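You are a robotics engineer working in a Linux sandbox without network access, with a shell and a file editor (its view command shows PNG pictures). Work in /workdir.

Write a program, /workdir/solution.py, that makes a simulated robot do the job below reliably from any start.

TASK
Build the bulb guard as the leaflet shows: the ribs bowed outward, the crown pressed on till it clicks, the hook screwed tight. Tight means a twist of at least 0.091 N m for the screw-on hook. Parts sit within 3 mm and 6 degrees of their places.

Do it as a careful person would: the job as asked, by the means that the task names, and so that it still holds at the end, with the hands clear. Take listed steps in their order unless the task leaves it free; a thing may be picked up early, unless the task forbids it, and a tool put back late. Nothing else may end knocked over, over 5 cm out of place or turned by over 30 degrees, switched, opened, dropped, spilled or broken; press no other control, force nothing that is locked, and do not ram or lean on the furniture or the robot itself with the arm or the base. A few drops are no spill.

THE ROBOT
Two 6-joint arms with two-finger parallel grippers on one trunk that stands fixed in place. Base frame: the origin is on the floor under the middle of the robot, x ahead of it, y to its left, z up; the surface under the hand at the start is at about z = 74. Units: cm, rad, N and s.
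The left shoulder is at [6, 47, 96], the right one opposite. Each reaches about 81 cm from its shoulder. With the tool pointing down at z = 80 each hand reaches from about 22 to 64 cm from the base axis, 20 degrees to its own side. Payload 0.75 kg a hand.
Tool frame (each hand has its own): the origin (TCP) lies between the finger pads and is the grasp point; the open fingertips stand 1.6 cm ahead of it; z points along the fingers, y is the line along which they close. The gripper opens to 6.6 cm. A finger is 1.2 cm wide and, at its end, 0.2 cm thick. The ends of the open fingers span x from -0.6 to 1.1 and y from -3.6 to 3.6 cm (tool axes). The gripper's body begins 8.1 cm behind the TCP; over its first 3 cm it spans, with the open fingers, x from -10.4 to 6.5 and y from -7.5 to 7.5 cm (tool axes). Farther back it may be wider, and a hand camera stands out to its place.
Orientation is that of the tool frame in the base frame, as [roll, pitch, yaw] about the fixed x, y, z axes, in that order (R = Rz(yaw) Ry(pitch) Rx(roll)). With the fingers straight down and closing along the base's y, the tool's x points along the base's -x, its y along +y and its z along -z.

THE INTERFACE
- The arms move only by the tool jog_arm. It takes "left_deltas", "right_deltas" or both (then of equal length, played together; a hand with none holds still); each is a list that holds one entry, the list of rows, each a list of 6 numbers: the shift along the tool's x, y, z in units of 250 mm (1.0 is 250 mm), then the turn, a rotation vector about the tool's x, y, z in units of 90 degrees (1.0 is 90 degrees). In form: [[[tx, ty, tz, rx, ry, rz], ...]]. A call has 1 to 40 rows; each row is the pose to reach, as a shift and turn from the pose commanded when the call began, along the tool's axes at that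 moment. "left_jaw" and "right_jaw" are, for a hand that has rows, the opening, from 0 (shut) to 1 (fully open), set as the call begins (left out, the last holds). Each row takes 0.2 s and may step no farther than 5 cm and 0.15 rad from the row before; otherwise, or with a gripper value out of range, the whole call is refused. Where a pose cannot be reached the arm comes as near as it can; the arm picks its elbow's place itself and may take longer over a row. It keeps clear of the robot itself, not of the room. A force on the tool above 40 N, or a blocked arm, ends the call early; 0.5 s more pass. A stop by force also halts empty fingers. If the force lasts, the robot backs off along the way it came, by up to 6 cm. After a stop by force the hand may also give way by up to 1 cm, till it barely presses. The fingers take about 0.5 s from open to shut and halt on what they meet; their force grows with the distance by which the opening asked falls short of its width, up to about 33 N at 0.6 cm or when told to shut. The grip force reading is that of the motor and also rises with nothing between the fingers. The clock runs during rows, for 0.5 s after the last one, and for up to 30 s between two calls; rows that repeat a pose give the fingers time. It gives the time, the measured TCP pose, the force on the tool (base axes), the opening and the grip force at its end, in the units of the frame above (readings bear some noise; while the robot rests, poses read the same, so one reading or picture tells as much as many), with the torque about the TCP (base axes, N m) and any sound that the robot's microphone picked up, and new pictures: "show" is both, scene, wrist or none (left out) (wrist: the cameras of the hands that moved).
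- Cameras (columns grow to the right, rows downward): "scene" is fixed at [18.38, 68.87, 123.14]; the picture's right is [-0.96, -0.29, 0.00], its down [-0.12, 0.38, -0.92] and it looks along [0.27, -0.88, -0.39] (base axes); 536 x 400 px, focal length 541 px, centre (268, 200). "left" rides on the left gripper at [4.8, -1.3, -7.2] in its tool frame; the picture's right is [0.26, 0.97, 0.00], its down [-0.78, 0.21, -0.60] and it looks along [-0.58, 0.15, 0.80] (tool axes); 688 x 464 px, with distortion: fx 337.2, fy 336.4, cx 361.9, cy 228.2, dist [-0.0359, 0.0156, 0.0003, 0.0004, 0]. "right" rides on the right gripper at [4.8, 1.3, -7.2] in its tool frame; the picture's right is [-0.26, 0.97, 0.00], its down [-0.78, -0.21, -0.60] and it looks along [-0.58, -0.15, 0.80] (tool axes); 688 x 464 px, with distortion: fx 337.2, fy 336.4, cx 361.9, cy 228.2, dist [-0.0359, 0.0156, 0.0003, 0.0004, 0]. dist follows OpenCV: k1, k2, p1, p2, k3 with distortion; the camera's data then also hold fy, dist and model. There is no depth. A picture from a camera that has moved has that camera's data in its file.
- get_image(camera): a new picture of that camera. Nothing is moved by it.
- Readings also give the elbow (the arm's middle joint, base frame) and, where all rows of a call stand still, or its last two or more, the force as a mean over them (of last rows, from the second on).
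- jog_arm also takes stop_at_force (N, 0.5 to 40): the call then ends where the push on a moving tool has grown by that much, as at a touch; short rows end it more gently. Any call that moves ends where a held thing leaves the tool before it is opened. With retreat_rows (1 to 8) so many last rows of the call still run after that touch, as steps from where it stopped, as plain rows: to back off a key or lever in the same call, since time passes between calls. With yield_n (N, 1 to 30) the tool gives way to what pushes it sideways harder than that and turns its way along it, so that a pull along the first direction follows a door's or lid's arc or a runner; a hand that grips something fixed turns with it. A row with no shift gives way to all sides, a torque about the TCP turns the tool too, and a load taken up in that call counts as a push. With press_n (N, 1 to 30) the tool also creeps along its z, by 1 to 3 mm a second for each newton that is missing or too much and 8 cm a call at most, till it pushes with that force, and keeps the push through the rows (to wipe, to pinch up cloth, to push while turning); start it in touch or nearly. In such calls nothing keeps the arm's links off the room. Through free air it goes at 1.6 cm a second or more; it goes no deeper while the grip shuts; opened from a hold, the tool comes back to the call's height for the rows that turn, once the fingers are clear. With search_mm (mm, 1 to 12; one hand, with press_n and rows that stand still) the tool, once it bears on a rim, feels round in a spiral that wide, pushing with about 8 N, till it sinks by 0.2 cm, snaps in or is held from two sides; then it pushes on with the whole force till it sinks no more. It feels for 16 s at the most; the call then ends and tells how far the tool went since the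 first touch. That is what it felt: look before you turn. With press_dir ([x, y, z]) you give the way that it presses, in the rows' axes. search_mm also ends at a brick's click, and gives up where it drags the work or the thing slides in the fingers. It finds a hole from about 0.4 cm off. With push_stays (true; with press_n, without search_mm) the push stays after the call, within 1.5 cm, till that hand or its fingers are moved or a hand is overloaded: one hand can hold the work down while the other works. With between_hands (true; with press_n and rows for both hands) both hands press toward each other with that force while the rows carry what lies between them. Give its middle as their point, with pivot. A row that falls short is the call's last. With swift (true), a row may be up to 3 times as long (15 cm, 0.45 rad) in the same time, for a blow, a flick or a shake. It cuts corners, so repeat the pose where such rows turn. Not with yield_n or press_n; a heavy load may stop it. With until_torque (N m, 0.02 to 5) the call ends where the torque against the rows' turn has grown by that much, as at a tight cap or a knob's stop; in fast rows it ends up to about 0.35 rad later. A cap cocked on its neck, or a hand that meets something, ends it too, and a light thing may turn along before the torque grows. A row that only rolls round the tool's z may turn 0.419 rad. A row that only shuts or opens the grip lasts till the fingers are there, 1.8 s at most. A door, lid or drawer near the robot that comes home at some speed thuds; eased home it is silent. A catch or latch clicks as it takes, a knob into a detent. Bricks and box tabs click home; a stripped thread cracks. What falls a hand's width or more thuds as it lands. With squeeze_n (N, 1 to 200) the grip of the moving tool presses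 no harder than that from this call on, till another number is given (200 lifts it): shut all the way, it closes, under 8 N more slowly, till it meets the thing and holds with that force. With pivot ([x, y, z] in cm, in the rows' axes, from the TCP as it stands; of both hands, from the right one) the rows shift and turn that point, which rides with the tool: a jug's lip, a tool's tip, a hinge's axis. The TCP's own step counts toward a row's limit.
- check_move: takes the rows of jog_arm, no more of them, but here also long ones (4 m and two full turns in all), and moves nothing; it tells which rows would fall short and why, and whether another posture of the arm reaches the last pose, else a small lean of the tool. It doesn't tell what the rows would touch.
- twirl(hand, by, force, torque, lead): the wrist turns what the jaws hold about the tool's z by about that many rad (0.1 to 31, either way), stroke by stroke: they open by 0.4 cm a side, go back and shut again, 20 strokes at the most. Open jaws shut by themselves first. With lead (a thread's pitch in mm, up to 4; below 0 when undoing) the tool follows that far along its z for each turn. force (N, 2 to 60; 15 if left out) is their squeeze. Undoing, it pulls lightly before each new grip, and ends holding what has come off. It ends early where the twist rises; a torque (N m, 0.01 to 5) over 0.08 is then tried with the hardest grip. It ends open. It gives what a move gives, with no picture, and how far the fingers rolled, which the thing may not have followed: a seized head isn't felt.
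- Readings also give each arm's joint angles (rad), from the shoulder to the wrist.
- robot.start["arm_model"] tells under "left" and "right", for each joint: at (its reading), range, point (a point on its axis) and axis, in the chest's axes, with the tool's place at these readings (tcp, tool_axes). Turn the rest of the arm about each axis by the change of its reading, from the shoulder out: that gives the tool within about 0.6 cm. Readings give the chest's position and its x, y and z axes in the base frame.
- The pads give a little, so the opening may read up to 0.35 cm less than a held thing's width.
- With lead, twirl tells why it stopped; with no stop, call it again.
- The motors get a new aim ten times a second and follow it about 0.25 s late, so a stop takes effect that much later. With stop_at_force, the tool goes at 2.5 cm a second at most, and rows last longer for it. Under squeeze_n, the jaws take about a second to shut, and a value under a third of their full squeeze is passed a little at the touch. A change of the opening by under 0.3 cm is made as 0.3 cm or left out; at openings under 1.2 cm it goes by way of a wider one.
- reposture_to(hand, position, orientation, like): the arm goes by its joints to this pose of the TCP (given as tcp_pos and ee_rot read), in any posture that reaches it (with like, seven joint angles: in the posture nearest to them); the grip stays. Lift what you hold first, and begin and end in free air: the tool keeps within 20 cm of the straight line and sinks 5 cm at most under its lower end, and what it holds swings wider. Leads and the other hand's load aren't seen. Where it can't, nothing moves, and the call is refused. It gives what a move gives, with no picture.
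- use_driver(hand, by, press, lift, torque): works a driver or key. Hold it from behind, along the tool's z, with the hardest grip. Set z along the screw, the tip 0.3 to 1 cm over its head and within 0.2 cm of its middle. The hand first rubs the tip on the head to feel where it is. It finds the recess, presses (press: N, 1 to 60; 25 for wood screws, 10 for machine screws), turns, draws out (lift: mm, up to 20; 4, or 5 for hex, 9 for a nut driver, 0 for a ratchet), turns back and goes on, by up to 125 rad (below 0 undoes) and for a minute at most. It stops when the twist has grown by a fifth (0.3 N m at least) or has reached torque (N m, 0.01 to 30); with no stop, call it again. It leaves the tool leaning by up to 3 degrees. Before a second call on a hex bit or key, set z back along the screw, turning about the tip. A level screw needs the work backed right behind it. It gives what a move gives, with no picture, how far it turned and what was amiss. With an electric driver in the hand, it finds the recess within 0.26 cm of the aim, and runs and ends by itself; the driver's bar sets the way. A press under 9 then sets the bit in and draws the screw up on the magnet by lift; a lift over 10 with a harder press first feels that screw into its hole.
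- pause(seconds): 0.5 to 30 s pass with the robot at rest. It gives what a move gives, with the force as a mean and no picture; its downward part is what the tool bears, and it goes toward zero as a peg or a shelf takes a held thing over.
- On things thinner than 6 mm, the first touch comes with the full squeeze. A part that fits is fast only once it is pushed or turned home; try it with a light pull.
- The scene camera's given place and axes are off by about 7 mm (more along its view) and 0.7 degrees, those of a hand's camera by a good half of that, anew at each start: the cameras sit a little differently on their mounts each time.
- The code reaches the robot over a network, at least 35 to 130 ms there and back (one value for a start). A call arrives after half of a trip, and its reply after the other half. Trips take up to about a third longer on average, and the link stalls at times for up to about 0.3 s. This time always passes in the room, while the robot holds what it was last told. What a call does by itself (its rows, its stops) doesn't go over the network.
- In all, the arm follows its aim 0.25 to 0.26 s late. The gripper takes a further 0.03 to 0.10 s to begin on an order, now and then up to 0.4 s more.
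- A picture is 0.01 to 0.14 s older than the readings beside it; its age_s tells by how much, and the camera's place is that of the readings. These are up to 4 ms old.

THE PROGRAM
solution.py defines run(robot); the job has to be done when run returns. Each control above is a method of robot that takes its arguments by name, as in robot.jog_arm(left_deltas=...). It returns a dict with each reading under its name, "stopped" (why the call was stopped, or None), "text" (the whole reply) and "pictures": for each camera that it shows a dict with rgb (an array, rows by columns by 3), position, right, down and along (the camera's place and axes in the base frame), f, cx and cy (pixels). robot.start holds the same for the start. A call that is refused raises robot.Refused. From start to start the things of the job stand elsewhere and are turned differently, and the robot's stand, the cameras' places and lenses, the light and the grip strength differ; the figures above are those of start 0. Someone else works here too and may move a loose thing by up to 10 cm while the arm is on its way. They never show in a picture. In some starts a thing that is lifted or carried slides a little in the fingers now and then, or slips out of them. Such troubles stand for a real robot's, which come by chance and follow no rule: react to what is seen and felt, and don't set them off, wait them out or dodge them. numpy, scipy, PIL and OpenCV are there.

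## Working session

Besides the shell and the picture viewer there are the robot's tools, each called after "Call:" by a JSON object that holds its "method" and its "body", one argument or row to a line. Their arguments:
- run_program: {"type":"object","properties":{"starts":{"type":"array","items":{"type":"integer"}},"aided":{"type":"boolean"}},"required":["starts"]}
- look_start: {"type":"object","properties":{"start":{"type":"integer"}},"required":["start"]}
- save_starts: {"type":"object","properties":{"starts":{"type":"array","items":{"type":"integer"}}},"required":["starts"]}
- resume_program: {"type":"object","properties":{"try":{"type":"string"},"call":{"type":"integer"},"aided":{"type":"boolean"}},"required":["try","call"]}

Start 0 reads:
time: 0.0
left_tcp_pos: [33.72, 10.84, 99.72]
left_ee_rot: [3.131, -0.009, 3.14]
left_ft_force: [-0.3, 0.0, 0.2]
left_wrist_torque: [0.03, 0.01, 0.02]
left_grip_width: 6.6
left_grip_force: 0.0
left_joint angles: [0.916, 0.353, 0.0, 1.299, 0.0, 1.504, 0.915]
left_elbow: [15.7, 34.39, 122.12]
right_tcp_pos: [26.61, -11.61, 108.49]
right_ee_rot: [-3.131, -0.007, -3.14]
right_ft_force: [0.2, -0.2, -0.5]
right_wrist_torque: [-0.03, -0.02, 0.01]
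right_grip_width: 6.6
right_grip_force: 0.1
right_joint angles: [1.044, 0.19, 0.0, 1.244, 0.002, 1.721, 1.042]
right_elbow: [11.8, -37.1, 124.3]
chest position: [-0.0, -0.01, 96.01]
chest axes: [[1.0, 0.0, 0.0], [0.0, 1.0, 0.0], [0.0, 0.0, 1.0]]
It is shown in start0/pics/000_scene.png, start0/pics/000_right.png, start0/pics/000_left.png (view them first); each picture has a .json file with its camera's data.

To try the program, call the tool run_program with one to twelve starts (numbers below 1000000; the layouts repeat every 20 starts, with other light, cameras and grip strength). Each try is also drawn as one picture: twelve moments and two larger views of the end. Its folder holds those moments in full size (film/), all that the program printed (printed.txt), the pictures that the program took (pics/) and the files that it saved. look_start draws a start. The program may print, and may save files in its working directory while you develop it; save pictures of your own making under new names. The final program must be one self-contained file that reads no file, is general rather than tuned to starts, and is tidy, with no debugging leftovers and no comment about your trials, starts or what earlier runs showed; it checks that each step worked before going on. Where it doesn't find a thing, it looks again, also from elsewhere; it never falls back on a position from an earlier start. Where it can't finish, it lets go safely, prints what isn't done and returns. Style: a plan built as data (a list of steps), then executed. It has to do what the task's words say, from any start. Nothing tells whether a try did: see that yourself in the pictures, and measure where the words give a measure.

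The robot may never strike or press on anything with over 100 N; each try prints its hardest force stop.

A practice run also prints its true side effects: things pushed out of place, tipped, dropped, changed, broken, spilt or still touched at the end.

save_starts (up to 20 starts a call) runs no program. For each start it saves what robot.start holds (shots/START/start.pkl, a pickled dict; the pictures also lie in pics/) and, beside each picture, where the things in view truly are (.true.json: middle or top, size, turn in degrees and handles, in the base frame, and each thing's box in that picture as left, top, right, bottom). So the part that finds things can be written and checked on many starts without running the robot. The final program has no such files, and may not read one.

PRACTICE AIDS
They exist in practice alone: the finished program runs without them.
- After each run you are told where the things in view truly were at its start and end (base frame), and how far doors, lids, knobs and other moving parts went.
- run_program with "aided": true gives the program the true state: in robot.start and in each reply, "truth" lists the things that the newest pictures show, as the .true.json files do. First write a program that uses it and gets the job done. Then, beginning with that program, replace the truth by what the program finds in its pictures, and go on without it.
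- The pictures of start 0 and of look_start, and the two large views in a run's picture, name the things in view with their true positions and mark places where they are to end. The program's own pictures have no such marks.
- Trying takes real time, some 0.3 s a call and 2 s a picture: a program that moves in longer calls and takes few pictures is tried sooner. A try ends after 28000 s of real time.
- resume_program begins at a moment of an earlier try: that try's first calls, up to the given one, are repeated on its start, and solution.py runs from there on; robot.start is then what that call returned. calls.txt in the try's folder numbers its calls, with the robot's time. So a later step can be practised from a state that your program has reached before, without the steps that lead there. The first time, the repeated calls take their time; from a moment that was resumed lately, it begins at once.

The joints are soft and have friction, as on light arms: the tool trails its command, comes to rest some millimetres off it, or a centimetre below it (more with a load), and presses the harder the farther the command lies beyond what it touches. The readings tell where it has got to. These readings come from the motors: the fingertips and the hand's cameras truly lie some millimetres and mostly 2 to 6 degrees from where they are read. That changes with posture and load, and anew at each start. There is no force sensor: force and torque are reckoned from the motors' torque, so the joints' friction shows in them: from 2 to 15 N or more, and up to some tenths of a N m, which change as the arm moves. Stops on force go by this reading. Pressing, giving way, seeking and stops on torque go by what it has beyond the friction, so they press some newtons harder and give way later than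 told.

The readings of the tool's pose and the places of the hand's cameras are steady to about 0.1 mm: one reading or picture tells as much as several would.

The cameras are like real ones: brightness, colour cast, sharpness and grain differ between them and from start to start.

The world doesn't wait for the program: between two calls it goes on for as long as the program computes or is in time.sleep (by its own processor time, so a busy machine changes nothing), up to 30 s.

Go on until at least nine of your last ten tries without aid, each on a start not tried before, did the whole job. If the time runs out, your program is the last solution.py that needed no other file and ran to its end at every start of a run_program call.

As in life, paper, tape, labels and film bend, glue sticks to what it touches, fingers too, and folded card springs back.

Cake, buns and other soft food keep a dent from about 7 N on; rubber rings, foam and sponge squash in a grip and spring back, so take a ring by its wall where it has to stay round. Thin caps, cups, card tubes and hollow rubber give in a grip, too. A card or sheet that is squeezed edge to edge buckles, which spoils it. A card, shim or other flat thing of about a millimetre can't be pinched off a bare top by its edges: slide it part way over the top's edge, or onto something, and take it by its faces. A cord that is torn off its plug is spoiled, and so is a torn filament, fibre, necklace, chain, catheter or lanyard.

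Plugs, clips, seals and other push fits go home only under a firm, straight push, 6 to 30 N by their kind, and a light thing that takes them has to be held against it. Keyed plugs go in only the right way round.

```bash
cd /workdir && ls -laR . | head -50 && cat start0/pics/*.json; nproc; free -g; python3 -c "import cv2, numpy, scipy; print(cv2.__version__, numpy.__version__, scipy.__version__)"; pip list 2>/dev/null | head -80
```

```text
.:
total 16
drwxr-xr-x  4 agent agent 4096 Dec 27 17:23 .
drwxr-xr-x 22 root  root  4096 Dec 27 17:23 ..
drwxr-xr-x  2 agent agent 4096 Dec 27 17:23 pics
drwxr-xr-x  3 agent agent 4096 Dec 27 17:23 start0

./pics:
total 8
drwxr-xr-x 2 agent agent 4096 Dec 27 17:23 .
drwxr-xr-x 4 agent agent 4096 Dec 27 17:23 ..

./start0:
total 12
drwxr-xr-x 3 agent agent 4096 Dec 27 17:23 .
drwxr-xr-x 4 agent agent 4096 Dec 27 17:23 ..
drwxr-xr-x 2 agent agent 4096 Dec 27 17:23 pics

./start0/pics:
total 1244
drwxr-xr-x 2 agent agent   4096 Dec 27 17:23 .
drwxr-xr-x 3 agent agent   4096 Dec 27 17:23 ..
-rw-r--r-- 1 agent agent    272 Jan  1  1970 000_left.json
-rw-r--r-- 1 agent agent 454982 Jan  1  1970 000_left.png
-rw-r--r-- 1 agent agent    275 Jan  1  1970 000_right.json
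-rw-r--r-- 1 agent agent 436794 Jan  1  1970 000_right.png
-rw-r--r-- 1 agent agent    196 Jan  1  1970 000_scene.json
-rw-r--r-- 1 agent agent 352538 Jan  1  1970 000_scene.png
{"position": [28.95, 9.55, 106.99], "right": [-0.2541, 0.9671, 0.0136], "down": [0.7814, 0.197, 0.5923], "along": [0.5701, 0.1611, -0.8057], "f": 337.2, "cx": 361.9, "cy": 228.2, "fy": 336.4, "dist": [-0.0359, 0.0156, 0.0003, 0.0004, 0], "model": "radial", "age_s": 0.099}{"position": [21.82, -10.22, 115.73], "right": [0.2556, 0.9667, -0.0117], "down": [0.7801, -0.1991, 0.593], "along": [0.571, -0.1607, -0.8051], "f": 337.2, "cx": 361.9, "cy": 228.2, "fy": 336.4, "dist": [-0.0359, 0.0156, 0.0003, 0.0004, 0], "model": "radial", "age_s": 0.093}{"position": [18.38, 68.87, 123.14], "right": [-0.9557, -0.2944, 0.0], "down": [-0.1161, 0.3768, -0.919], "along": [0.2705, -0.8783, -0.3943], "f": 541.0, "cx": 268.0, "cy": 200.0, "age_s": 0.099}2
               total        used        free      shared  buff/cache   available
Mem:               3           0           3           0           0           3
Swap:              0           0           0
4.12.0 2.3.5 1.16.1
```

View /workdir/start0/pics/000_scene.png

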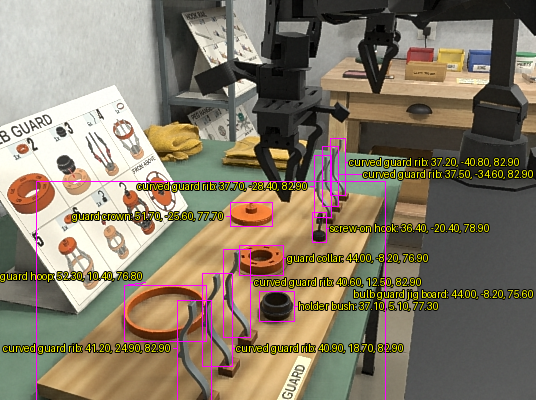

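View /workdir/start0/pics/000_right.png

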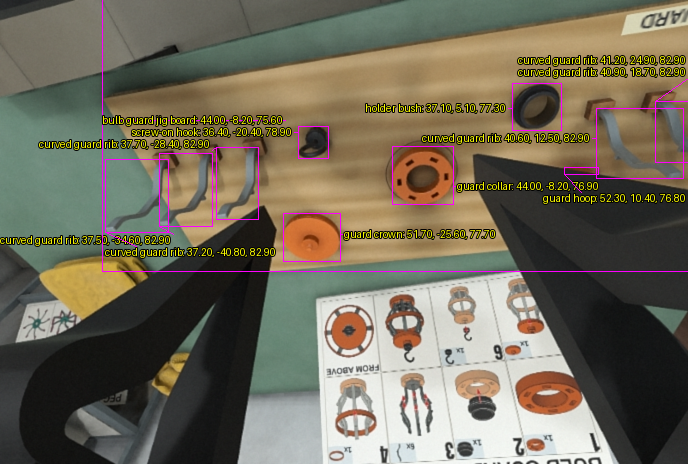

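View /workdir/start0/pics/000_left.png

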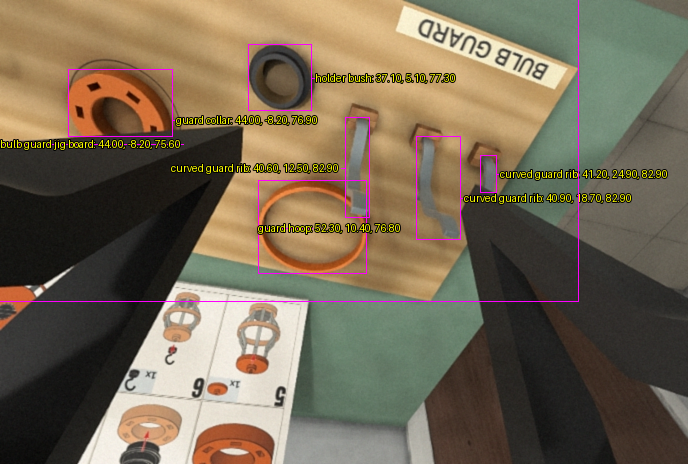

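Call:
{"method": "save_starts", "body": {
  "starts": [0,1,2,3,4,5,6,7,8,9,10,11,12,13,14,15,16,17,18,19]
}}

```text
shots/0: start.pkl, pics/000_scene.true.json, pics/000_right.true.json, pics/000_left.true.json
shots/1: start.pkl, pics/000_scene.true.json, pics/000_right.true.json, pics/000_left.true.json
shots/2: start.pkl, pics/000_scene.true.json, pics/000_right.true.json, pics/000_left.true.json
shots/3: start.pkl, pics/000_scene.true.json, pics/000_right.true.json, pics/000_left.true.json
shots/4: start.pkl, pics/000_scene.true.json, pics/000_right.true.json, pics/000_left.true.json
shots/5: start.pkl, pics/000_scene.true.json, pics/000_right.true.json, pics/000_left.true.json
shots/6: start.pkl, pics/000_scene.true.json, pics/000_right.true.json, pics/000_left.true.json
shots/7: start.pkl, pics/000_scene.true.json, pics/000_right.true.json, pics/000_left.true.json
shots/8: start.pkl, pics/000_scene.true.json, pics/000_right.true.json, pics/000_left.true.json
shots/9: start.pkl, pics/000_scene.true.json, pics/000_right.true.json, pics/000_left.true.json
shots/10: start.pkl, pics/000_scene.true.json, pics/000_right.true.json, pics/000_left.true.json
shots/11: start.pkl, pics/000_scene.true.json, pics/000_right.true.json, pics/000_left.true.json
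shots/12: start.pkl, pics/000_scene.true.json, pics/000_right.true.json, pics/000_left.true.json
shots/13: start.pkl, pics/000_scene.true.json, pics/000_right.true.json, pics/000_left.true.json
shots/14: start.pkl, pics/000_scene.true.json, pics/000_right.true.json, pics/000_left.true.json
shots/15: start.pkl, pics/000_scene.true.json, pics/000_right.true.json, pics/000_left.true.json
shots/16: start.pkl, pics/000_scene.true.json, pics/000_right.true.json, pics/000_left.true.json
shots/17: start.pkl, pics/000_scene.true.json, pics/000_right.true.json, pics/000_left.true.json
shots/18: start.pkl, pics/000_scene.true.json, pics/000_right.true.json, pics/000_left.true.json
shots/19: start.pkl, pics/000_scene.true.json, pics/000_right.true.json, pics/000_left.true.json
```

```bash
cd /workdir && python3 -c "
import json,pickle,numpy as np
for s in range(20):
    th={}
    for c in ['scene','left','right']:
        for t in json.load(open(f'shots/{s}/pics/000_{c}.true.json'))['things']:
            th[(t['name'],tuple(t['centre']))]=t
    d=pickle.load(open(f'shots/{s}/start.pkl','rb'))
    print('start',s,d['left_tcp_pos'],d['right_tcp_pos'],d['chest position'],d['pictures']['scene']['position'], d['pictures']['scene']['f'],d['pictures']['left']['f'],d['pictures']['right']['f'])
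    b=[t for t in th.values() if 'board' in t['name']][0]
    a=np.radians(b['yaw']+90); R=np.array([[np.cos(a),-np.sin(a)],[np.sin(a),np.cos(a)]])
    for t in th.values():
        rel=R.T@(np.array(t['centre'][:2])-b['centre'][:2])
        print('   ',t['name'],t['centre'],t['size'],t['yaw'],t['tilt'],t['foot_top_z'],np.round(rel,1), {k:v for k,v in t.items() if k not in ('name','centre','size','yaw','tilt','foot_top_z','box')})
" | head -150
```

```text
start 0 [33.72, 10.84, 99.72] [26.61, -11.61, 108.49] [-0.0, -0.01, 96.01] [ 18.38  68.87 123.14] 541.0 337.2 337.2
    guard collar [44.0, -8.2, 76.9] [7.8, 7.8, 1.6] -93.0 0 [76.1, 77.7] [0. 0.] {}
    holder bush [37.1, 5.1, 77.3] [5.0, 5.0, 2.5] -93.0 0 [76.1, 78.6] [-7.6 12.9] {}
    curved guard rib [40.6, 12.5, 82.9] [3.2, 1.0, 13.8] -3.0 3 [75.9, 89.9] [-4.5 20.5] {}
    curved guard rib [40.9, 18.7, 82.9] [3.2, 1.0, 13.8] -3.0 3 [75.9, 89.9] [-4.5 26.7] {}
    curved guard rib [41.2, 24.9, 82.9] [3.2, 1.0, 13.8] -3.0 3 [75.9, 89.9] [-4.5 32.9] {}
    curved guard rib [37.7, -28.4, 82.9] [3.2, 1.0, 13.8] -3.0 3 [75.9, 89.9] [ -5.2 -20.5] {}
    curved guard rib [37.5, -34.6, 82.9] [3.2, 1.0, 13.8] -3.0 3 [75.9, 89.9] [ -5.1 -26.7] {}
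    curved guard rib [37.2, -40.8, 82.9] [3.2, 1.0, 13.8] -3.0 3 [75.9, 89.9] [ -5.1 -32.9] {}
    guard hoop [52.3, 10.4, 76.8] [11.8, 11.8, 1.4] -93.0 0 [76.1, 77.5] [ 7.3 19. ] {}
    guard crown [51.7, -25.6, 77.7] [8.6, 8.6, 3.3] -93.0 0 [76.1, 79.4] [  8.6 -17. ] {}
    screw-on hook [36.4, -20.4, 78.9] [3.5, 2.6, 5.6] -93.0 0 [76.1, 81.7] [ -7.  -12.6] {}
    bulb guard jig board [44.0, -8.2, 75.6] [74.0, 31.0, 3.3] -93.0 0 [74.0, 77.3] [0. 0.] {}
start 1 [36.08, 21.2, 104.83] [34.41, -8.41, 99.79] [-0.01, -0.0, 96.01] [ 17.74  72.88 113.95] 549.5 337.2 337.2
    guard collar [49.2, -0.9, 76.9] [7.8, 7.8, 1.6] -90.0 0 [76.1, 77.7] [0. 0.] {}
    holder bush [41.6, 12.0, 77.3] [5.0, 5.0, 2.5] -90.0 0 [76.1, 78.6] [-7.6 12.9] {}
    curved guard rib [44.8, 19.5, 82.9] [3.2, 1.0, 13.8] 0.0 3 [75.9, 89.9] [-4.4 20.4] {}
    curved guard rib [44.8, 25.7, 82.9] [3.2, 1.0, 13.8] 0.0 3 [75.9, 89.9] [-4.4 26.6] {}
    curved guard rib [44.7, 31.9, 82.9] [3.2, 1.0, 13.8] 0.0 3 [75.9, 89.9] [-4.5 32.8] {}
    curved guard rib [44.0, -21.5, 82.9] [3.2, 1.0, 13.8] 0.0 3 [75.9, 89.9] [ -5.2 -20.6] {}
    curved guard rib [44.1, -27.7, 82.9] [3.2, 1.0, 13.8] 0.0 3 [75.9, 89.9] [ -5.1 -26.8] {}
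    curved guard rib [44.1, -33.9, 82.9] [3.2, 1.0, 13.8] 0.0 3 [75.9, 89.9] [ -5.1 -33. ] {}
    guard hoop [56.6, 18.1, 76.8] [11.8, 11.8, 1.4] -90.0 0 [76.1, 77.5] [ 7.4 19. ] {}
    guard crown [57.8, -17.9, 77.7] [8.6, 8.6, 3.3] -90.0 0 [76.1, 79.4] [  8.6 -17. ] {}
    screw-on hook [42.3, -13.5, 78.9] [3.5, 2.6, 5.6] -90.0 0 [76.1, 81.7] [ -6.9 -12.6] {}
    bulb guard jig board [49.2, -0.9, 75.6] [74.0, 31.0, 3.3] -90.0 0 [74.0, 77.3] [0. 0.] {}
start 2 [35.08, 22.87, 102.79] [33.8, -10.52, 97.38] [-0.01, 0.0, 96.0] [ 16.28 -75.83 119.73] 542.7 337.2 337.2
    guard collar [43.1, -0.6, 76.9] [7.8, 7.8, 1.6] -92.0 0 [76.1, 77.7] [0. 0.] {}
    holder bush [36.0, 12.6, 77.3] [5.0, 5.0, 2.5] -92.0 0 [76.1, 78.6] [-7.6 12.9] {}
    curved guard rib [39.4, 20.0, 82.9] [3.2, 1.0, 13.8] -2.0 3 [75.9, 89.9] [-4.4 20.5] {}
    curved guard rib [39.6, 26.2, 82.9] [3.2, 1.0, 13.8] -2.0 3 [75.9, 89.9] [-4.4 26.7] {}
    curved guard rib [39.8, 32.4, 82.9] [3.2, 1.0, 13.8] -2.0 3 [75.9, 89.9] [-4.4 32.9] {}
    curved guard rib [37.2, -21.0, 82.9] [3.2, 1.0, 13.8] -2.0 3 [75.9, 89.9] [ -5.2 -20.6] {}
    curved guard rib [37.0, -27.2, 82.9] [3.2, 1.0, 13.8] -2.0 3 [75.9, 89.9] [ -5.2 -26.8] {}
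    curved guard rib [36.9, -33.4, 82.9] [3.2, 1.0, 13.8] -2.0 3 [75.9, 89.9] [ -5.1 -33. ] {}
    guard hoop [51.1, 18.1, 76.8] [11.8, 11.8, 1.4] -92.0 0 [76.1, 77.5] [ 7.3 19. ] {}
    guard crown [51.1, -17.9, 77.7] [8.6, 8.6, 3.3] -92.0 0 [76.1, 79.4] [  8.6 -17. ] {}
    screw-on hook [35.7, -13.0, 78.9] [3.5, 2.6, 5.6] -92.0 0 [76.1, 81.7] [ -7.  -12.7] {}
    bulb guard jig board [43.1, -0.6, 75.6] [74.0, 31.0, 3.3] -92.0 0 [74.0, 77.3] [0. 0.] {}
    bulb guard leaflet [73.3, 5.2, 87.3] [42.0, 19.3, 26.5] -93.0 0 [74.0, 100.5] [30.   6.9] {}
start 3 [35.06, 39.52, 100.52] [35.39, 0.26, 97.25] [-0.01, -0.01, 95.98] [ -1.1   85.05 112.08] 549.5 337.2 337.2
    guard collar [44.8, 10.8, 76.9] [7.8, 7.8, 1.6] -91.0 0 [76.1, 77.7] [0. 0.] {}
    holder bush [37.6, 23.9, 77.3] [5.0, 5.0, 2.5] -91.0 0 [76.1, 78.6] [-7.4 13. ] {}
    curved guard rib [40.9, 31.4, 82.9] [3.2, 1.0, 13.8] -1.0 3 [75.9, 89.9] [-4.3 20.5] {}
    curved guard rib [41.1, 37.6, 82.9] [3.2, 1.0, 13.8] -1.0 3 [75.9, 89.9] [-4.2 26.7] {}
    curved guard rib [41.2, 43.8, 82.9] [3.2, 1.0, 13.8] -1.0 3 [75.9, 89.9] [-4.2 32.9] {}
    curved guard rib [39.2, -9.6, 82.9] [3.2, 1.0, 13.8] -1.0 3 [75.9, 89.9] [ -5.2 -20.5] {}
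    curved guard rib [39.0, -15.8, 82.9] [3.2, 1.0, 13.8] -1.0 3 [75.9, 89.9] [ -5.3 -26.7] {}
    curved guard rib [38.9, -22.0, 82.9] [3.2, 1.0, 13.8] -1.0 3 [75.9, 89.9] [ -5.3 -32.9] {}
    guard hoop [52.7, 29.6, 76.8] [11.8, 11.8, 1.4] -91.0 0 [76.1, 77.5] [ 7.6 18.9] {}
    guard crown [53.0, -6.4, 77.7] [8.6, 8.6, 3.3] -91.0 0 [76.1, 79.4] [  8.5 -17.1] {}
    screw-on hook [37.6, -1.6, 78.9] [3.5, 2.6, 5.6] -91.0 0 [76.1, 81.7] [ -7.  -12.5] {}
    bulb guard jig board [44.8, 10.8, 75.6] [74.0, 31.0, 3.3] -91.0 0 [74.0, 77.3] [0. 0.] {}
    bulb guard leaflet [77.2, 1.7, 87.3] [42.0, 19.3, 26.5] -79.0 0 [74.0, 100.5] [32.6 -8.5] {}
start 4 [30.38, 18.24, 108.17] [34.72, -6.79, 97.37] [0.0, -0.0, 95.99] [  3.96  74.02 116.72] 549.5 337.2 337.2
    guard collar [45.5, 3.5, 76.9] [7.8, 7.8, 1.6] -89.0 0 [76.1, 77.7] [0. 0.] {}
    holder bush [37.8, 16.4, 77.3] [5.0, 5.0, 2.5] -89.0 0 [76.1, 78.6] [-7.5 13. ] {}
    curved guard rib [40.8, 23.9, 82.9] [3.2, 1.0, 13.8] 1.0 3 [75.9, 89.9] [-4.3 20.5] {}
    curved guard rib [40.7, 30.1, 82.9] [3.2, 1.0, 13.8] 1.0 3 [75.9, 89.9] [-4.3 26.7] {}
    curved guard rib [40.6, 36.3, 82.9] [3.2, 1.0, 13.8] 1.0 3 [75.9, 89.9] [-4.3 32.9] {}
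    curved guard rib [40.6, -17.1, 82.9] [3.2, 1.0, 13.8] 1.0 3 [75.9, 89.9] [ -5.3 -20.5] {}
    curved guard rib [40.7, -23.3, 82.9] [3.2, 1.0, 13.8] 1.0 3 [75.9, 89.9] [ -5.3 -26.7] {}
    curved guard rib [40.9, -29.5, 82.9] [3.2, 1.0, 13.8] 1.0 3 [75.9, 89.9] [ -5.2 -32.9] {}
    guard hoop [52.6, 22.7, 76.8] [11.8, 11.8, 1.4] -89.0 0 [76.1, 77.5] [ 7.4 19.1] {}
    guard crown [54.3, -13.3, 77.7] [8.6, 8.6, 3.3] -89.0 0 [76.1, 79.4] [  8.5 -17. ] {}
    screw-on hook [38.8, -9.2, 78.9] [3.5, 2.6, 5.6] -89.0 0 [76.1, 81.7] [ -6.9 -12.6] {}
    bulb guard jig board [45.5, 3.5, 75.6] [74.0, 31.0, 3.3] -89.0 0 [74.0, 77.3] [0. 0.] {}
    bulb guard leaflet [74.7, 9.2, 87.3] [42.0, 19.3, 26.5] -90.0 0 [74.0, 100.5] [29.3  5.2] {}
start 5 [38.3, 40.42, 105.97] [28.86, 1.9, 97.31] [-0.0, -0.01, 96.01] [ -3.19  81.65 121.52] 549.5 337.2 337.2
    guard collar [41.9, 15.1, 76.9] [7.8, 7.8, 1.6] -90.0 0 [76.1, 77.7] [0. 0.] {}
    holder bush [34.3, 28.1, 77.3] [5.0, 5.0, 2.5] -90.0 0 [76.1, 78.6] [-7.6 13. ] {}
    curved guard rib [37.5, 35.6, 82.9] [3.2, 1.0, 13.8] 0.0 3 [75.9, 89.9] [-4.4 20.5] {}
    curved guard rib [37.4, 41.8, 82.9] [3.2, 1.0, 13.8] 0.0 3 [75.9, 89.9] [-4.5 26.7] {}
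    curved guard rib [37.4, 48.0, 82.9] [3.2, 1.0, 13.8] 0.0 3 [75.9, 89.9] [-4.5 32.9] {}
    curved guard rib [36.7, -5.4, 82.9] [3.2, 1.0, 13.8] 0.0 3 [75.9, 89.9] [ -5.2 -20.5] {}
    curved guard rib [36.7, -11.6, 82.9] [3.2, 1.0, 13.8] 0.0 3 [75.9, 89.9] [ -5.2 -26.7] {}
    curved guard rib [36.7, -17.8, 82.9] [3.2, 1.0, 13.8] 0.0 3 [75.9, 89.9] [ -5.2 -32.9] {}
    guard hoop [49.3, 34.1, 76.8] [11.8, 11.8, 1.4] -90.0 0 [76.1, 77.5] [ 7.4 19. ] {}
    guard crown [50.5, -1.9, 77.7] [8.6, 8.6, 3.3] -90.0 0 [76.1, 79.4] [  8.6 -17. ] {}
    screw-on hook [34.9, 2.5, 78.9] [3.5, 2.6, 5.6] -90.0 0 [76.1, 81.7] [ -7.  -12.6] {}
    bulb guard jig board [41.9, 15.1, 75.6] [74.0, 31.0, 3.3] -90.0 0 [74.0, 77.3] [0. 0.] {}
    bulb guard leaflet [70.0, 9.6, 87.3] [42.0, 19.3, 26.5] -91.0 0 [74.0, 100.5] [28.1 -5.5] {}
start 6 [40.73, 37.36, 104.72] [35.08, -4.78, 97.3] [0.01, -0.0, 95.98] [ 18.61 -76.24 116.08] 524.8 337.2 337.2
    guard collar [43.1, 6.9, 76.9] [7.8, 7.8, 1.6] -89.0 0 [76.1, 77.7] [0. 0.] {}
    holder bush [35.4, 19.8, 77.3] [5.0, 5.0, 2.5] -89.0 0 [76.1, 78.6] [-7.5 13. ] {}
    curved guard rib [38.4, 27.3, 82.9] [3.2, 1.0, 13.8] 1.0 3 [75.9, 89.9] [-4.3 20.5] {}
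    curved guard rib [38.3, 33.5, 82.9] [3.2, 1.0, 13.8] 1.0 3 [75.9, 89.9] [-4.3 26.7] {}
    curved guard rib [38.1, 39.7, 82.9] [3.2, 1.0, 13.8] 1.0 3 [75.9, 89.9] [-4.4 32.9] {}
    curved guard rib [38.3, -13.7, 82.9] [3.2, 1.0, 13.8] 1.0 3 [75.9, 89.9] [ -5.2 -20.5] {}
    curved guard rib [38.4, -19.9, 82.9] [3.2, 1.0, 13.8] 1.0 3 [75.9, 89.9] [ -5.2 -26.7] {}
    curved guard rib [38.5, -26.1, 82.9] [3.2, 1.0, 13.8] 1.0 3 [75.9, 89.9] [ -5.2 -32.9] {}
    guard hoop [50.2, 26.1, 76.8] [11.8, 11.8, 1.4] -89.0 0 [76.1, 77.5] [ 7.4 19.1] {}
    guard crown [52.0, -9.9, 77.7] [8.6, 8.6, 3.3] -89.0 0 [76.1, 79.4] [  8.6 -17. ] {}
    screw-on hook [36.4, -5.8, 78.9] [3.5, 2.6, 5.6] -89.0 0 [76.1, 81.7] [ -6.9 -12.6] {}
    bulb guard jig board [43.1, 6.9, 75.6] [74.0, 31.0, 3.3] -89.0 0 [74.0, 77.3] [0. 0.] {}
    bulb guard leaflet [76.6, 0.5, 87.3] [42.0, 19.3, 26.5] -76.0 0 [74.0, 100.5] [33.4 -7. ] {}
start 7 [35.67, 31.39, 107.84] [35.35, -2.26, 99.52] [-0.01, -0.01, 96.0] [ 22.88  90.32 127.53] 549.5 337.2 337.2
    guard collar [43.9, 13.9, 76.9] [7.8, 7.8, 1.6] -92.0 0 [76.1, 77.7] [0. 0.] {}
    holder bush [36.9, 27.2, 77.3] [5.0, 5.0, 2.5] -92.0 0 [76.1, 78.6] [-7.5 13. ] {}
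    curved guard rib [40.4, 34.5, 82.9] [3.2, 1.0, 13.8] -2.0 3 [75.9, 89.9] [-4.2 20.5] {}
    curved guard rib [40.6, 40.7, 82.9] [3.2, 1.0, 13.8] -2.0 3 [75.9, 89.9] [-4.2 26.7] {}
    curved guard rib [40.9, 46.9, 82.9] [3.2, 1.0, 13.8] -2.0 3 [75.9, 89.9] [-4.1 32.9] {}
    curved guard rib [37.8, -6.4, 82.9] [3.2, 1.0, 13.8] -2.0 3 [75.9, 89.9] [ -5.4 -20.5] {}
    curved guard rib [37.5, -12.6, 82.9] [3.2, 1.0, 13.8] -2.0 3 [75.9, 89.9] [ -5.5 -26.7] {}
    curved guard rib [37.3, -18.8, 82.9] [3.2, 1.0, 13.8] -2.0 3 [75.9, 89.9] [ -5.5 -32.9] {}
    guard hoop [52.1, 32.6, 76.8] [11.8, 11.8, 1.4] -92.0 0 [76.1, 77.5] [ 7.5 19. ] {}
    guard crown [51.7, -3.5, 77.7] [8.6, 8.6, 3.3] -92.0 0 [76.1, 79.4] [  8.4 -17.1] {}
    screw-on hook [36.4, 1.6, 78.9] [3.5, 2.6, 5.6] -92.0 0 [76.1, 81.7] [ -7.1 -12.6] {}
    bulb guard jig board [43.9, 13.9, 75.6] [74.0, 31.0, 3.3] -92.0 0 [74.0, 77.3] [0. 0.] {}
start 8 [31.33, 16.49, 104.62] [28.12, -7.08, 106.4] [0.02, 0.0, 96.0] [ 24.79 -84.94 108.59] 497.7 337.2 337.2
    guard collar [44.7, -2.0, 76.9] [7.8, 7.8, 1.6] -92.0 0 [76.1, 77.7] [0. 0.] {}
    holder bush [37.6, 11.2, 77.3] [5.0, 5.0, 2.5] -92.0 0 [76.1, 78.6] [-7.6 12.9] {}
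    curved guard rib [41.0, 18.6, 82.9] [3.2, 1.0, 13.8] -2.0 3 [75.9, 89.9] [-4.4 20.5] {}
    curved guard rib [41.2, 24.8, 82.9] [3.2, 1.0, 13.8] -2.0 3 [75.9, 89.9] [-4.4 26.7] {}
    curved guard rib [41.4, 31.0, 82.9] [3.2, 1.0, 13.8] -2.0 3 [75.9, 89.9] [-4.4 32.9] {}
    curved guard rib [38.8, -22.4, 82.9] [3.2, 1.0, 13.8] -2.0 3 [75.9, 89.9] [ -5.2 -20.6] {}
    curved guard rib [38.6, -28.6, 82.9] [3.2, 1.0, 13.8] -2.0 3 [75.9, 89.9] [ -5.2 -26.8] {}
    curved guard rib [38.4, -34.8, 82.9] [3.2, 1.0, 13.8] -2.0 3 [75.9, 89.9] [ -5.2 -33. ] {}
    guard hoop [52.7, 16.7, 76.8] [11.8, 11.8, 1.4] -92.0 0 [76.1, 77.5] [ 7.3 19. ] {}
    guard crown [52.6, -19.3, 77.7] [8.6, 8.6, 3.3] -92.0 0 [76.1, 79.4] [  8.5 -17. ] {}
    screw-on hook [37.3, -14.4, 78.9] [3.5, 2.6, 5.6] -92.0 0 [76.1, 81.7] [ -7.  -12.7] {}
    bulb guard jig board [44.7, -2.0, 75.6] [74.0, 31.0, 3.3] -92.0 0 [74.0, 77.3] [0. 0.] {}
start 9 [32.08, 14.95, 101.66] [35.86, -21.65, 103.11] [0.0, -0.01, 95.99] [ 17.64 -84.95 110.95] 549.5 337.2 337.2
    guard collar [42.9, -6.4, 76.9] [7.8, 7.8, 1.6] -89.0 0 [76.1, 77.7] [0. 0.] {}
    holder bush [35.3, 6.5, 77.3] [5.0, 5.0, 2.5] -89.0 0 [76.1, 78.6] [-7.4 13. ] {}
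    curved guard rib [38.5, 14.0, 82.9] [3.2, 1.0, 13.8] 1.0 3 [75.9, 89.9] [-4.  20.5] {}
    curved guard rib [38.4, 20.2, 82.9] [3.2, 1.0, 13.8] 1.0 3 [75.9, 89.9] [-4.  26.7] {}
    curved guard rib [38.4, 26.4, 82.9] [3.2, 1.0, 13.8] 1.0 3 [75.9, 89.9] [-3.9 32.9] {}
    curved guard rib [37.8, -27.0, 82.9] [3.2, 1.0, 13.8] 1.0 3 [75.9, 89.9] [ -5.5 -20.5] {}
    curved guard rib [37.9, -33.2, 82.9] [3.2, 1.0, 13.8] 1.0 3 [75.9, 89.9] [ -5.5 -26.7] {}
    curved guard rib [38.0, -39.4, 82.9] [3.2, 1.0, 13.8] 1.0 3 [75.9, 89.9] [ -5.5 -32.9] {}
    guard hoop [50.3, 12.6, 76.8] [11.8, 11.8, 1.4] -89.0 0 [76.1, 77.5] [ 7.7 18.9] {}
    guard crown [51.6, -23.4, 77.7] [8.6, 8.6, 3.3] -89.0 0 [76.1, 79.4] [  8.4 -17.1] {}
    screw-on hook [36.1, -19.0, 78.9] [3.5, 2.6, 5.6] -89.0 0 [76.1, 81.7] [ -7.  -12.5] {}
    bulb guard jig board [42.9, -6.4, 75.6] [74.0, 31.0, 3.3] -89.0 0 [74.0, 77.3] [0. 0.] {}
start 10 [31.72, 15.85, 104.21] [34.2, -9.1, 102.71] [0.0, -0.01, 96.01] [-17.22 -44.42 117.59] 479.8 337.2 337.2
    guard collar [49.7, 1.3, 76.9] [7.8, 7.8, 1.6] -90.0 0 [76.1, 77.7] [0. 0.] {}
    holder bush [42.2, 14.3, 77.3] [5.0, 5.0, 2.5] -90.0 0 [76.1, 78.6] [-7.5 13. ] {}
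    curved guard rib [45.4, 21.8, 82.9] [3.2, 1.0, 13.8] 0.0 3 [75.9, 89.9] [-4.3 20.5] {}
    curved guard rib [45.4, 28.0, 82.9] [3.2, 1.0, 13.8] 0.0 3 [75.9, 89.9] [-4.3 26.7] {}
    curved guard rib [45.5, 34.2, 82.9] [3.2, 1.0, 13.8] 0.0 3 [75.9, 89.9] [-4.2 32.9] {}
    curved guard rib [44.3, -19.2, 82.9] [3.2, 1.0, 13.8] 0.0 3 [75.9, 89.9] [ -5.4 -20.5] {}
    curved guard rib [44.3, -25.4, 82.9] [3.2, 1.0, 13.8] 0.0 3 [75.9, 89.9] [ -5.4 -26.7] {}
    curved guard rib [44.3, -31.6, 82.9] [3.2, 1.0, 13.8] 0.0 3 [75.9, 89.9] [ -5.4 -32.9] {}
    guard hoop [57.2, 20.3, 76.8] [11.8, 11.8, 1.4] -90.0 0 [76.1, 77.5] [ 7.5 19. ] {}
    guard crown [58.1, -15.7, 77.7] [8.6, 8.6, 3.3] -90.0 0 [76.1, 79.4] [  8.4 -17. ] {}
    screw-on hook [42.6, -11.2, 78.9] [3.5, 2.6, 5.6] -90.0 0 [76.1, 81.7] [ -7.1 -12.5] {}
    bulb guard jig board [49.7, 1.3, 75.6] [74.0, 31.0, 3.3] -90.0 0 [74.0, 77.3] [0. 0.] {}
start 11 [41.47, 28.61, 99.94] [34.11, -9.23, 97.4] [0.01, -0.0, 95.99] [  6.08 -75.92 115.26] 549.5 337.2 337.2
    guard collar [44.4, 1.3, 76.9] [7.8, 7.8, 1.6] -91.0 0 [76.1, 77.7] [0. 0.] {}Traceback (most recent call last):
  File "<string>", line 14, in <module>
    print('   ',t['name'],t['centre'],t['size'],t['yaw'],t['tilt'],t['foot_top_z'],np.round(rel,1), {k:v for k,v in t.items() if k not in ('name','centre','size','yaw','tilt','foot_top_z','box')})
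    ~~~~~^^^^^^^^^^^^^^^^^^^^^^^^^^^^^^^^^^^^^^^^^^^^^^^^^^^^^^^^^^^^^^^^^^^^^^^^^^^^^^^^^^^^^^^^^^^^^^^^^^^^^^^^^^^^^^^^^^^^^^^^^^^^^^^^^^^^^^^^^^^^^^^^^^^^^^^^^^^^^^^^^^^^^^^^^^^^^^^^^^^^^^^^^^^
BrokenPipeError: [Errno 32] Broken pipe
```

```bash
cd /workdir && mkdir -p my && python3 -c "
import cv2,numpy as np
ims=[cv2.imread(f'shots/{s}/pics/000_scene.png') for s in range(12)]
print([i.shape for i in ims])
ims=[cv2.resize(i,(536,400)) for i in ims]
cv2.imwrite('my/scenes.png',np.vstack([np.hstack(ims[i:i+3]) for i in range(0,12,3)]))
im=cv2.imread('shots/0/pics/000_right.png')
c=im[260:464,300:620]
c=cv2.rotate(c,cv2.ROTATE_180)
cv2.imwrite('my/leaf.png',cv2.resize(c,None,fx=4,fy=4,interpolation=cv2.INTER_CUBIC))
"
```

```text
[(400, 536, 3), (400, 536, 3), (400, 536, 3), (400, 536, 3), (400, 536, 3), (400, 536, 3), (400, 536, 3), (400, 536, 3), (400, 536, 3), (400, 536, 3), (400, 536, 3), (400, 536, 3)]
```

View /workdir/my/scenes.png

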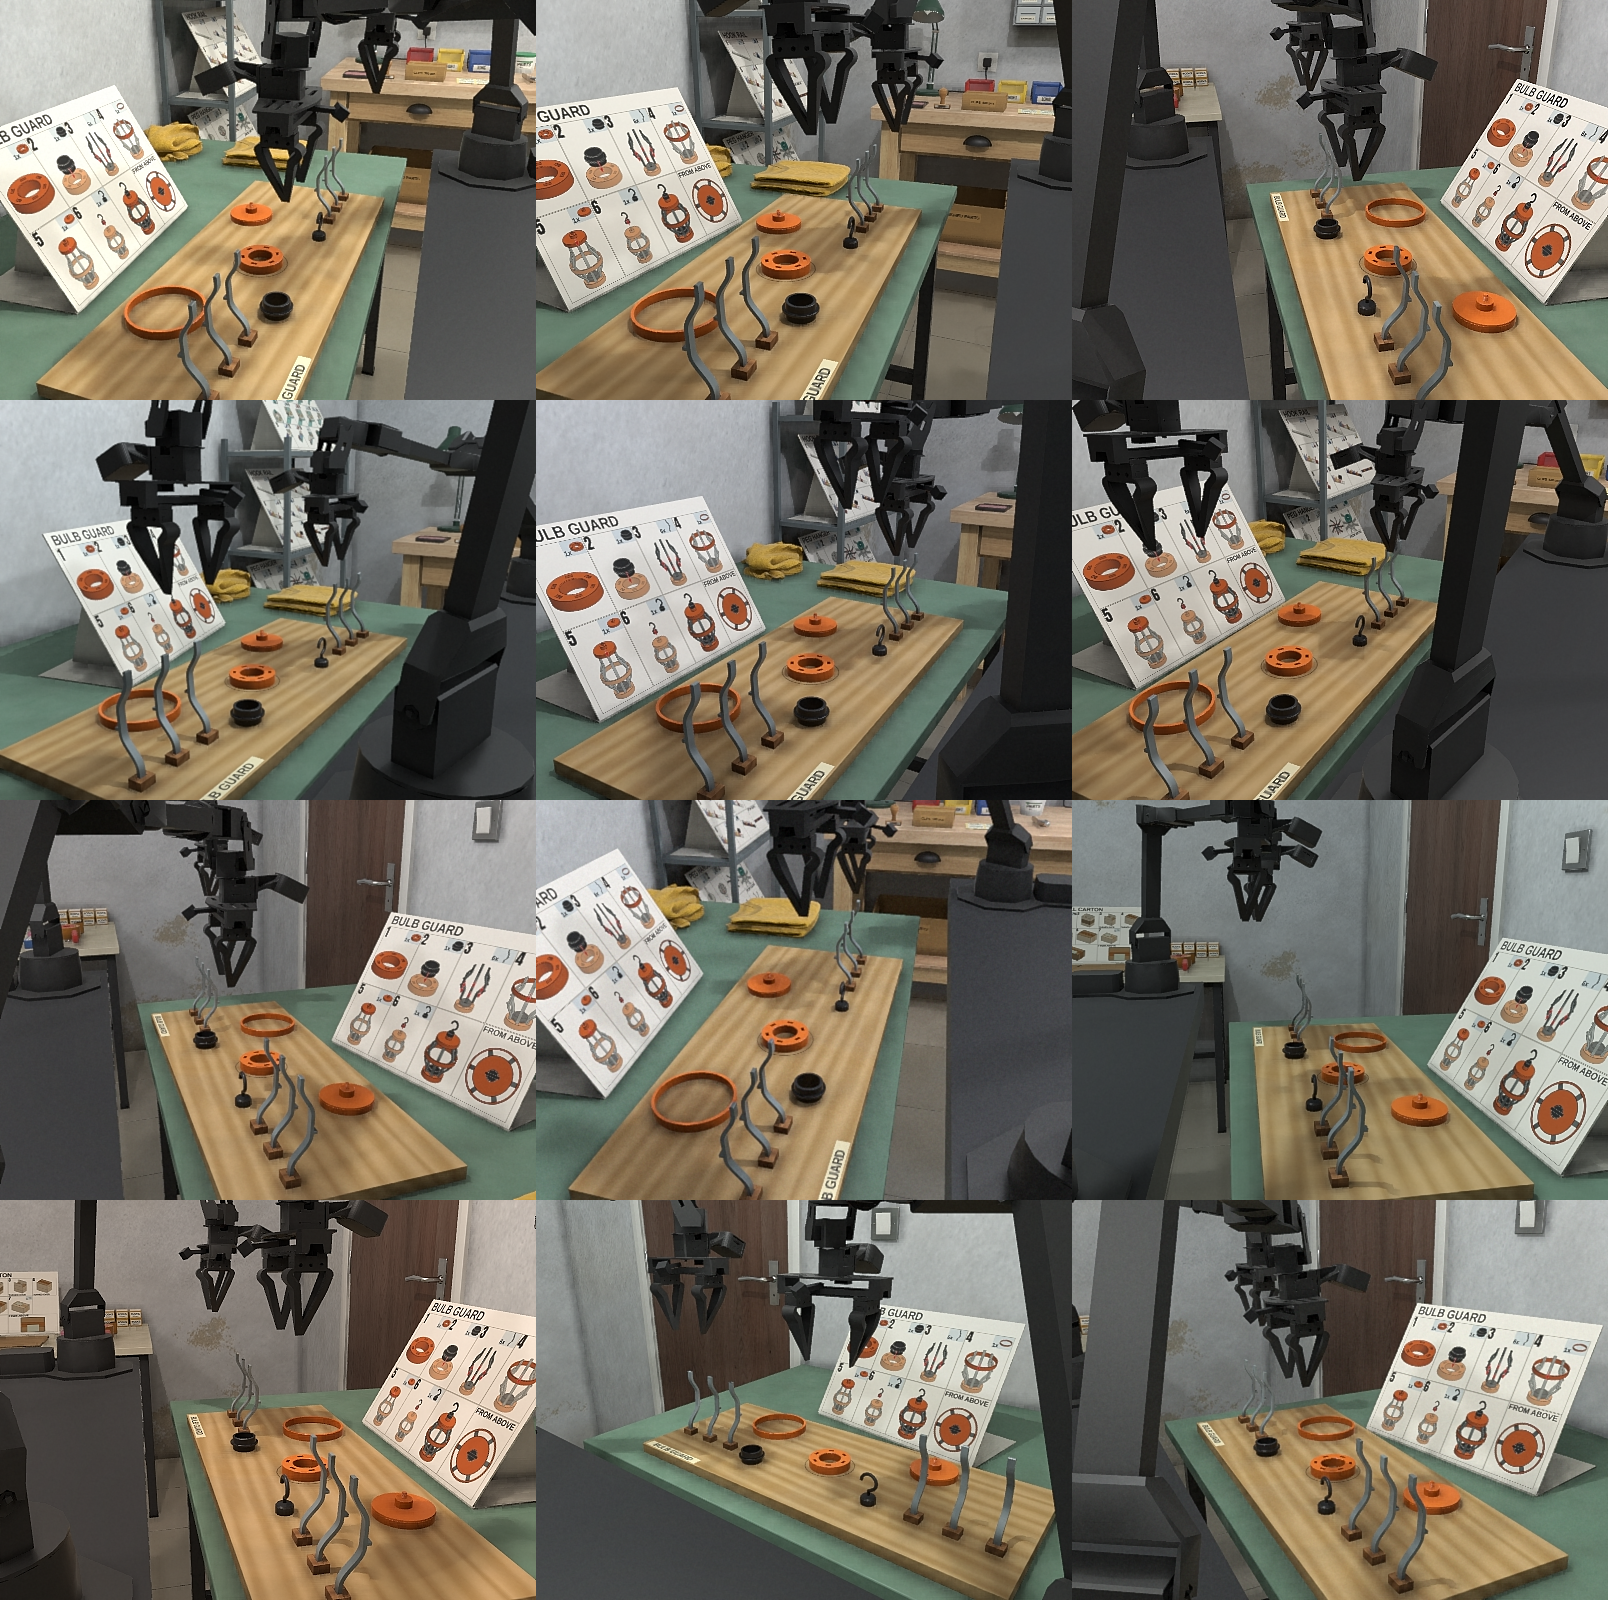

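View /workdir/my/leaf.png

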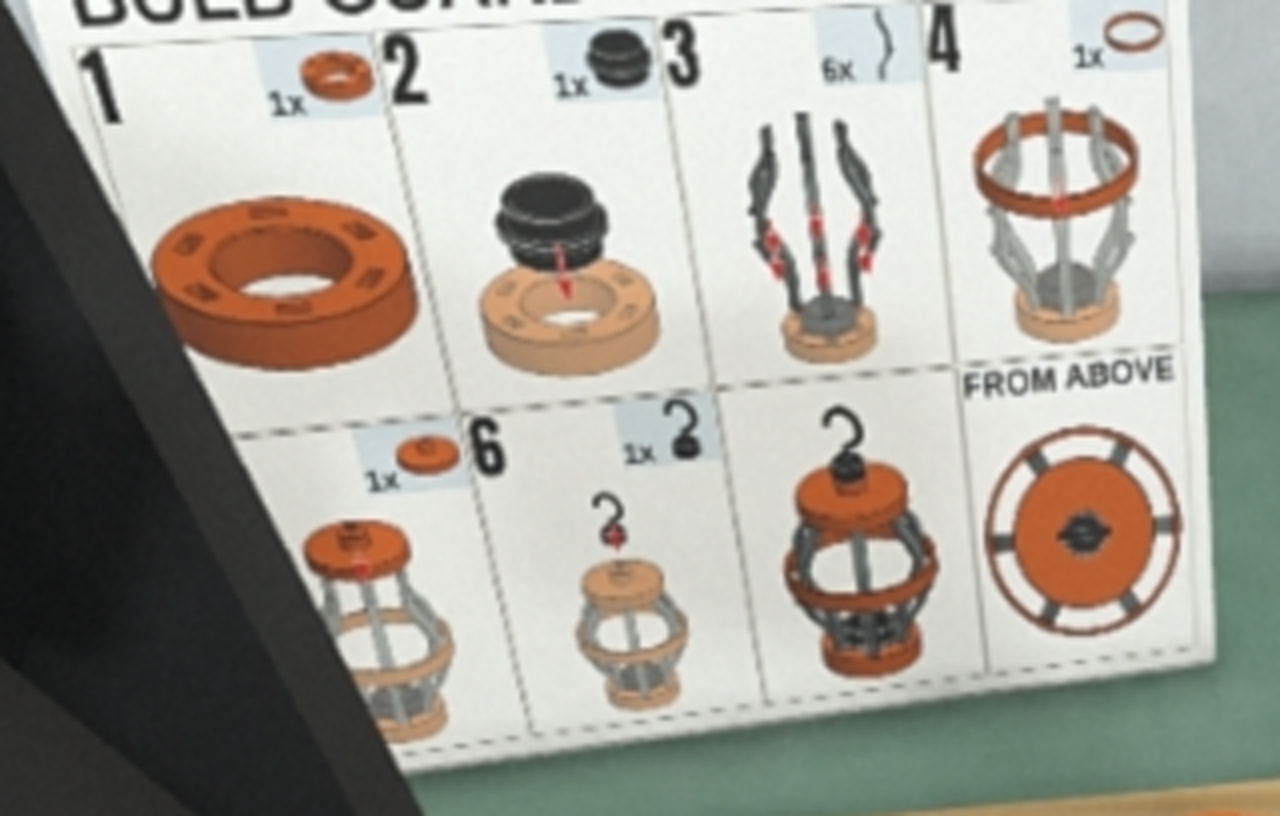

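```bash
cd /workdir && python3 -c "
import json,pickle,numpy as np
for s in range(20):
    th={}
    for c in ['scene','left','right']:
        for t in json.load(open(f'shots/{s}/pics/000_{c}.true.json'))['things']:
            th[(t['name'],tuple(t['centre']))]=t
    d=pickle.load(open(f'shots/{s}/start.pkl','rb'))
    b=[t for t in th.values() if 'board' in t['name']][0]
    a=np.radians(b['yaw']+90); R=np.array([[np.cos(a),-np.sin(a)],[np.sin(a),np.cos(a)]])
    rel={t['name']:np.round(R.T@(np.array(t['centre'][:2])-b['centre'][:2]),1).tolist() for t in th.values()}
    lf=[(t['centre'][:2],t['yaw']) for t in th.values() if 'leaf' in t['name']]
    print(s,b['centre'],b['yaw'],rel['guard collar'],rel['holder bush'],rel['guard hoop'],rel['guard crown'],rel['screw-on hook'],lf, d['left_tcp_pos'],d['right_tcp_pos'], set(t['name'] for t in th.values())-set(['guard collar','holder bush','guard hoop','guard crown','screw-on hook','curved guard rib','bulb guard jig board','bulb guard leaflet']))
"
```

```text
0 [44.0, -8.2, 75.6] -93.0 [0.0, 0.0] [-7.6, 12.9] [7.3, 19.0] [8.6, -17.0] [-7.0, -12.6] [] [33.72, 10.84, 99.72] [26.61, -11.61, 108.49] set()
1 [49.2, -0.9, 75.6] -90.0 [0.0, 0.0] [-7.6, 12.9] [7.4, 19.0] [8.6, -17.0] [-6.9, -12.6] [] [36.08, 21.2, 104.83] [34.41, -8.41, 99.79] set()
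2 [43.1, -0.6, 75.6] -92.0 [0.0, 0.0] [-7.6, 12.9] [7.3, 19.0] [8.6, -17.0] [-7.0, -12.7] [([73.3, 5.2], -93.0)] [35.08, 22.87, 102.79] [33.8, -10.52, 97.38] set()
3 [44.8, 10.8, 75.6] -91.0 [0.0, 0.0] [-7.4, 13.0] [7.6, 18.9] [8.5, -17.1] [-7.0, -12.5] [([77.2, 1.7], -79.0)] [35.06, 39.52, 100.52] [35.39, 0.26, 97.25] set()
4 [45.5, 3.5, 75.6] -89.0 [0.0, 0.0] [-7.5, 13.0] [7.4, 19.1] [8.5, -17.0] [-6.9, -12.6] [([74.7, 9.2], -90.0)] [30.38, 18.24, 108.17] [34.72, -6.79, 97.37] set()
5 [41.9, 15.1, 75.6] -90.0 [0.0, 0.0] [-7.6, 13.0] [7.4, 19.0] [8.6, -17.0] [-7.0, -12.6] [([70.0, 9.6], -91.0)] [38.3, 40.42, 105.97] [28.86, 1.9, 97.31] set()
6 [43.1, 6.9, 75.6] -89.0 [0.0, 0.0] [-7.5, 13.0] [7.4, 19.1] [8.6, -17.0] [-6.9, -12.6] [([76.6, 0.5], -76.0)] [40.73, 37.36, 104.72] [35.08, -4.78, 97.3] set()
7 [43.9, 13.9, 75.6] -92.0 [0.0, 0.0] [-7.5, 13.0] [7.5, 19.0] [8.4, -17.1] [-7.1, -12.6] [] [35.67, 31.39, 107.84] [35.35, -2.26, 99.52] set()
8 [44.7, -2.0, 75.6] -92.0 [0.0, 0.0] [-7.6, 12.9] [7.3, 19.0] [8.5, -17.0] [-7.0, -12.7] [] [31.33, 16.49, 104.62] [28.12, -7.08, 106.4] set()
9 [42.9, -6.4, 75.6] -89.0 [0.0, 0.0] [-7.4, 13.0] [7.7, 18.9] [8.4, -17.1] [-7.0, -12.5] [] [32.08, 14.95, 101.66] [35.86, -21.65, 103.11] set()
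10 [49.7, 1.3, 75.6] -90.0 [0.0, 0.0] [-7.5, 13.0] [7.5, 19.0] [8.4, -17.0] [-7.1, -12.5] [] [31.72, 15.85, 104.21] [34.2, -9.1, 102.71] set()
11 [44.4, 1.3, 75.6] -91.0 [0.0, 0.0] [-7.4, 13.1] [7.6, 19.0] [8.5, -17.0] [-7.0, -12.5] [] [41.47, 28.61, 99.94] [34.11, -9.23, 97.4] set()
12 [47.6, 8.6, 75.6] -90.0 [0.0, 0.0] [-7.4, 13.0] [7.6, 18.9] [8.4, -17.1] [-7.1, -12.5] [] [44.31, 38.32, 105.66] [35.32, -1.98, 97.26] set()
13 [43.8, -3.8, 75.6] -90.0 [0.0, 0.0] [-7.5, 13.0] [7.5, 19.0] [8.5, -17.0] [-7.0, -12.5] [] [26.9, 10.84, 106.95] [33.76, -10.65, 97.46] set()
14 [49.5, 1.5, 75.6] -88.0 [0.0, 0.0] [-7.6, 13.0] [7.5, 19.1] [8.6, -17.0] [-6.9, -12.6] [] [39.75, 23.51, 100.63] [39.18, -14.61, 97.46] set()
15 [44.6, -9.1, 75.6] -89.0 [0.0, 0.0] [-7.7, 13.0] [7.3, 19.1] [8.6, -16.9] [-6.9, -12.6] [] [34.04, 9.86, 101.92] [32.14, -14.97, 106.48] set()
16 [42.7, -4.1, 75.6] -90.0 [0.0, 0.0] [-7.5, 13.0] [7.5, 19.0] [8.4, -17.0] [-7.1, -12.5] [] [27.0, 10.6, 108.02] [32.77, -13.53, 103.01] set()
17 [48.6, -5.7, 75.6] -88.0 [0.0, 0.0] [-7.4, 13.1] [7.6, 19.0] [8.5, -17.0] [-7.0, -12.6] [] [33.84, 10.39, 97.45] [32.38, -14.26, 99.63] set()
18 [43.4, 0.6, 75.6] -89.0 [0.0, 0.0] [-7.5, 13.0] [7.5, 19.0] [8.4, -17.0] [-7.0, -12.6] [] [26.11, 12.7, 108.84] [33.88, -10.06, 97.51] set()
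19 [42.4, -2.9, 75.6] -91.0 [0.0, 0.0] [-7.5, 13.1] [7.5, 19.0] [8.5, -17.0] [-7.0, -12.5] [] [32.36, 14.42, 100.09] [32.55, -13.99, 102.32] set()
```

```bash
cd /workdir && python3 -c "
import cv2,numpy as np
im=cv2.imread('shots/11/pics/000_scene.png')
cv2.imwrite('my/a.png',cv2.resize(im[200:400,120:460],None,fx=4,fy=4,interpolation=cv2.INTER_CUBIC))
"
```

```text
(no output)
```

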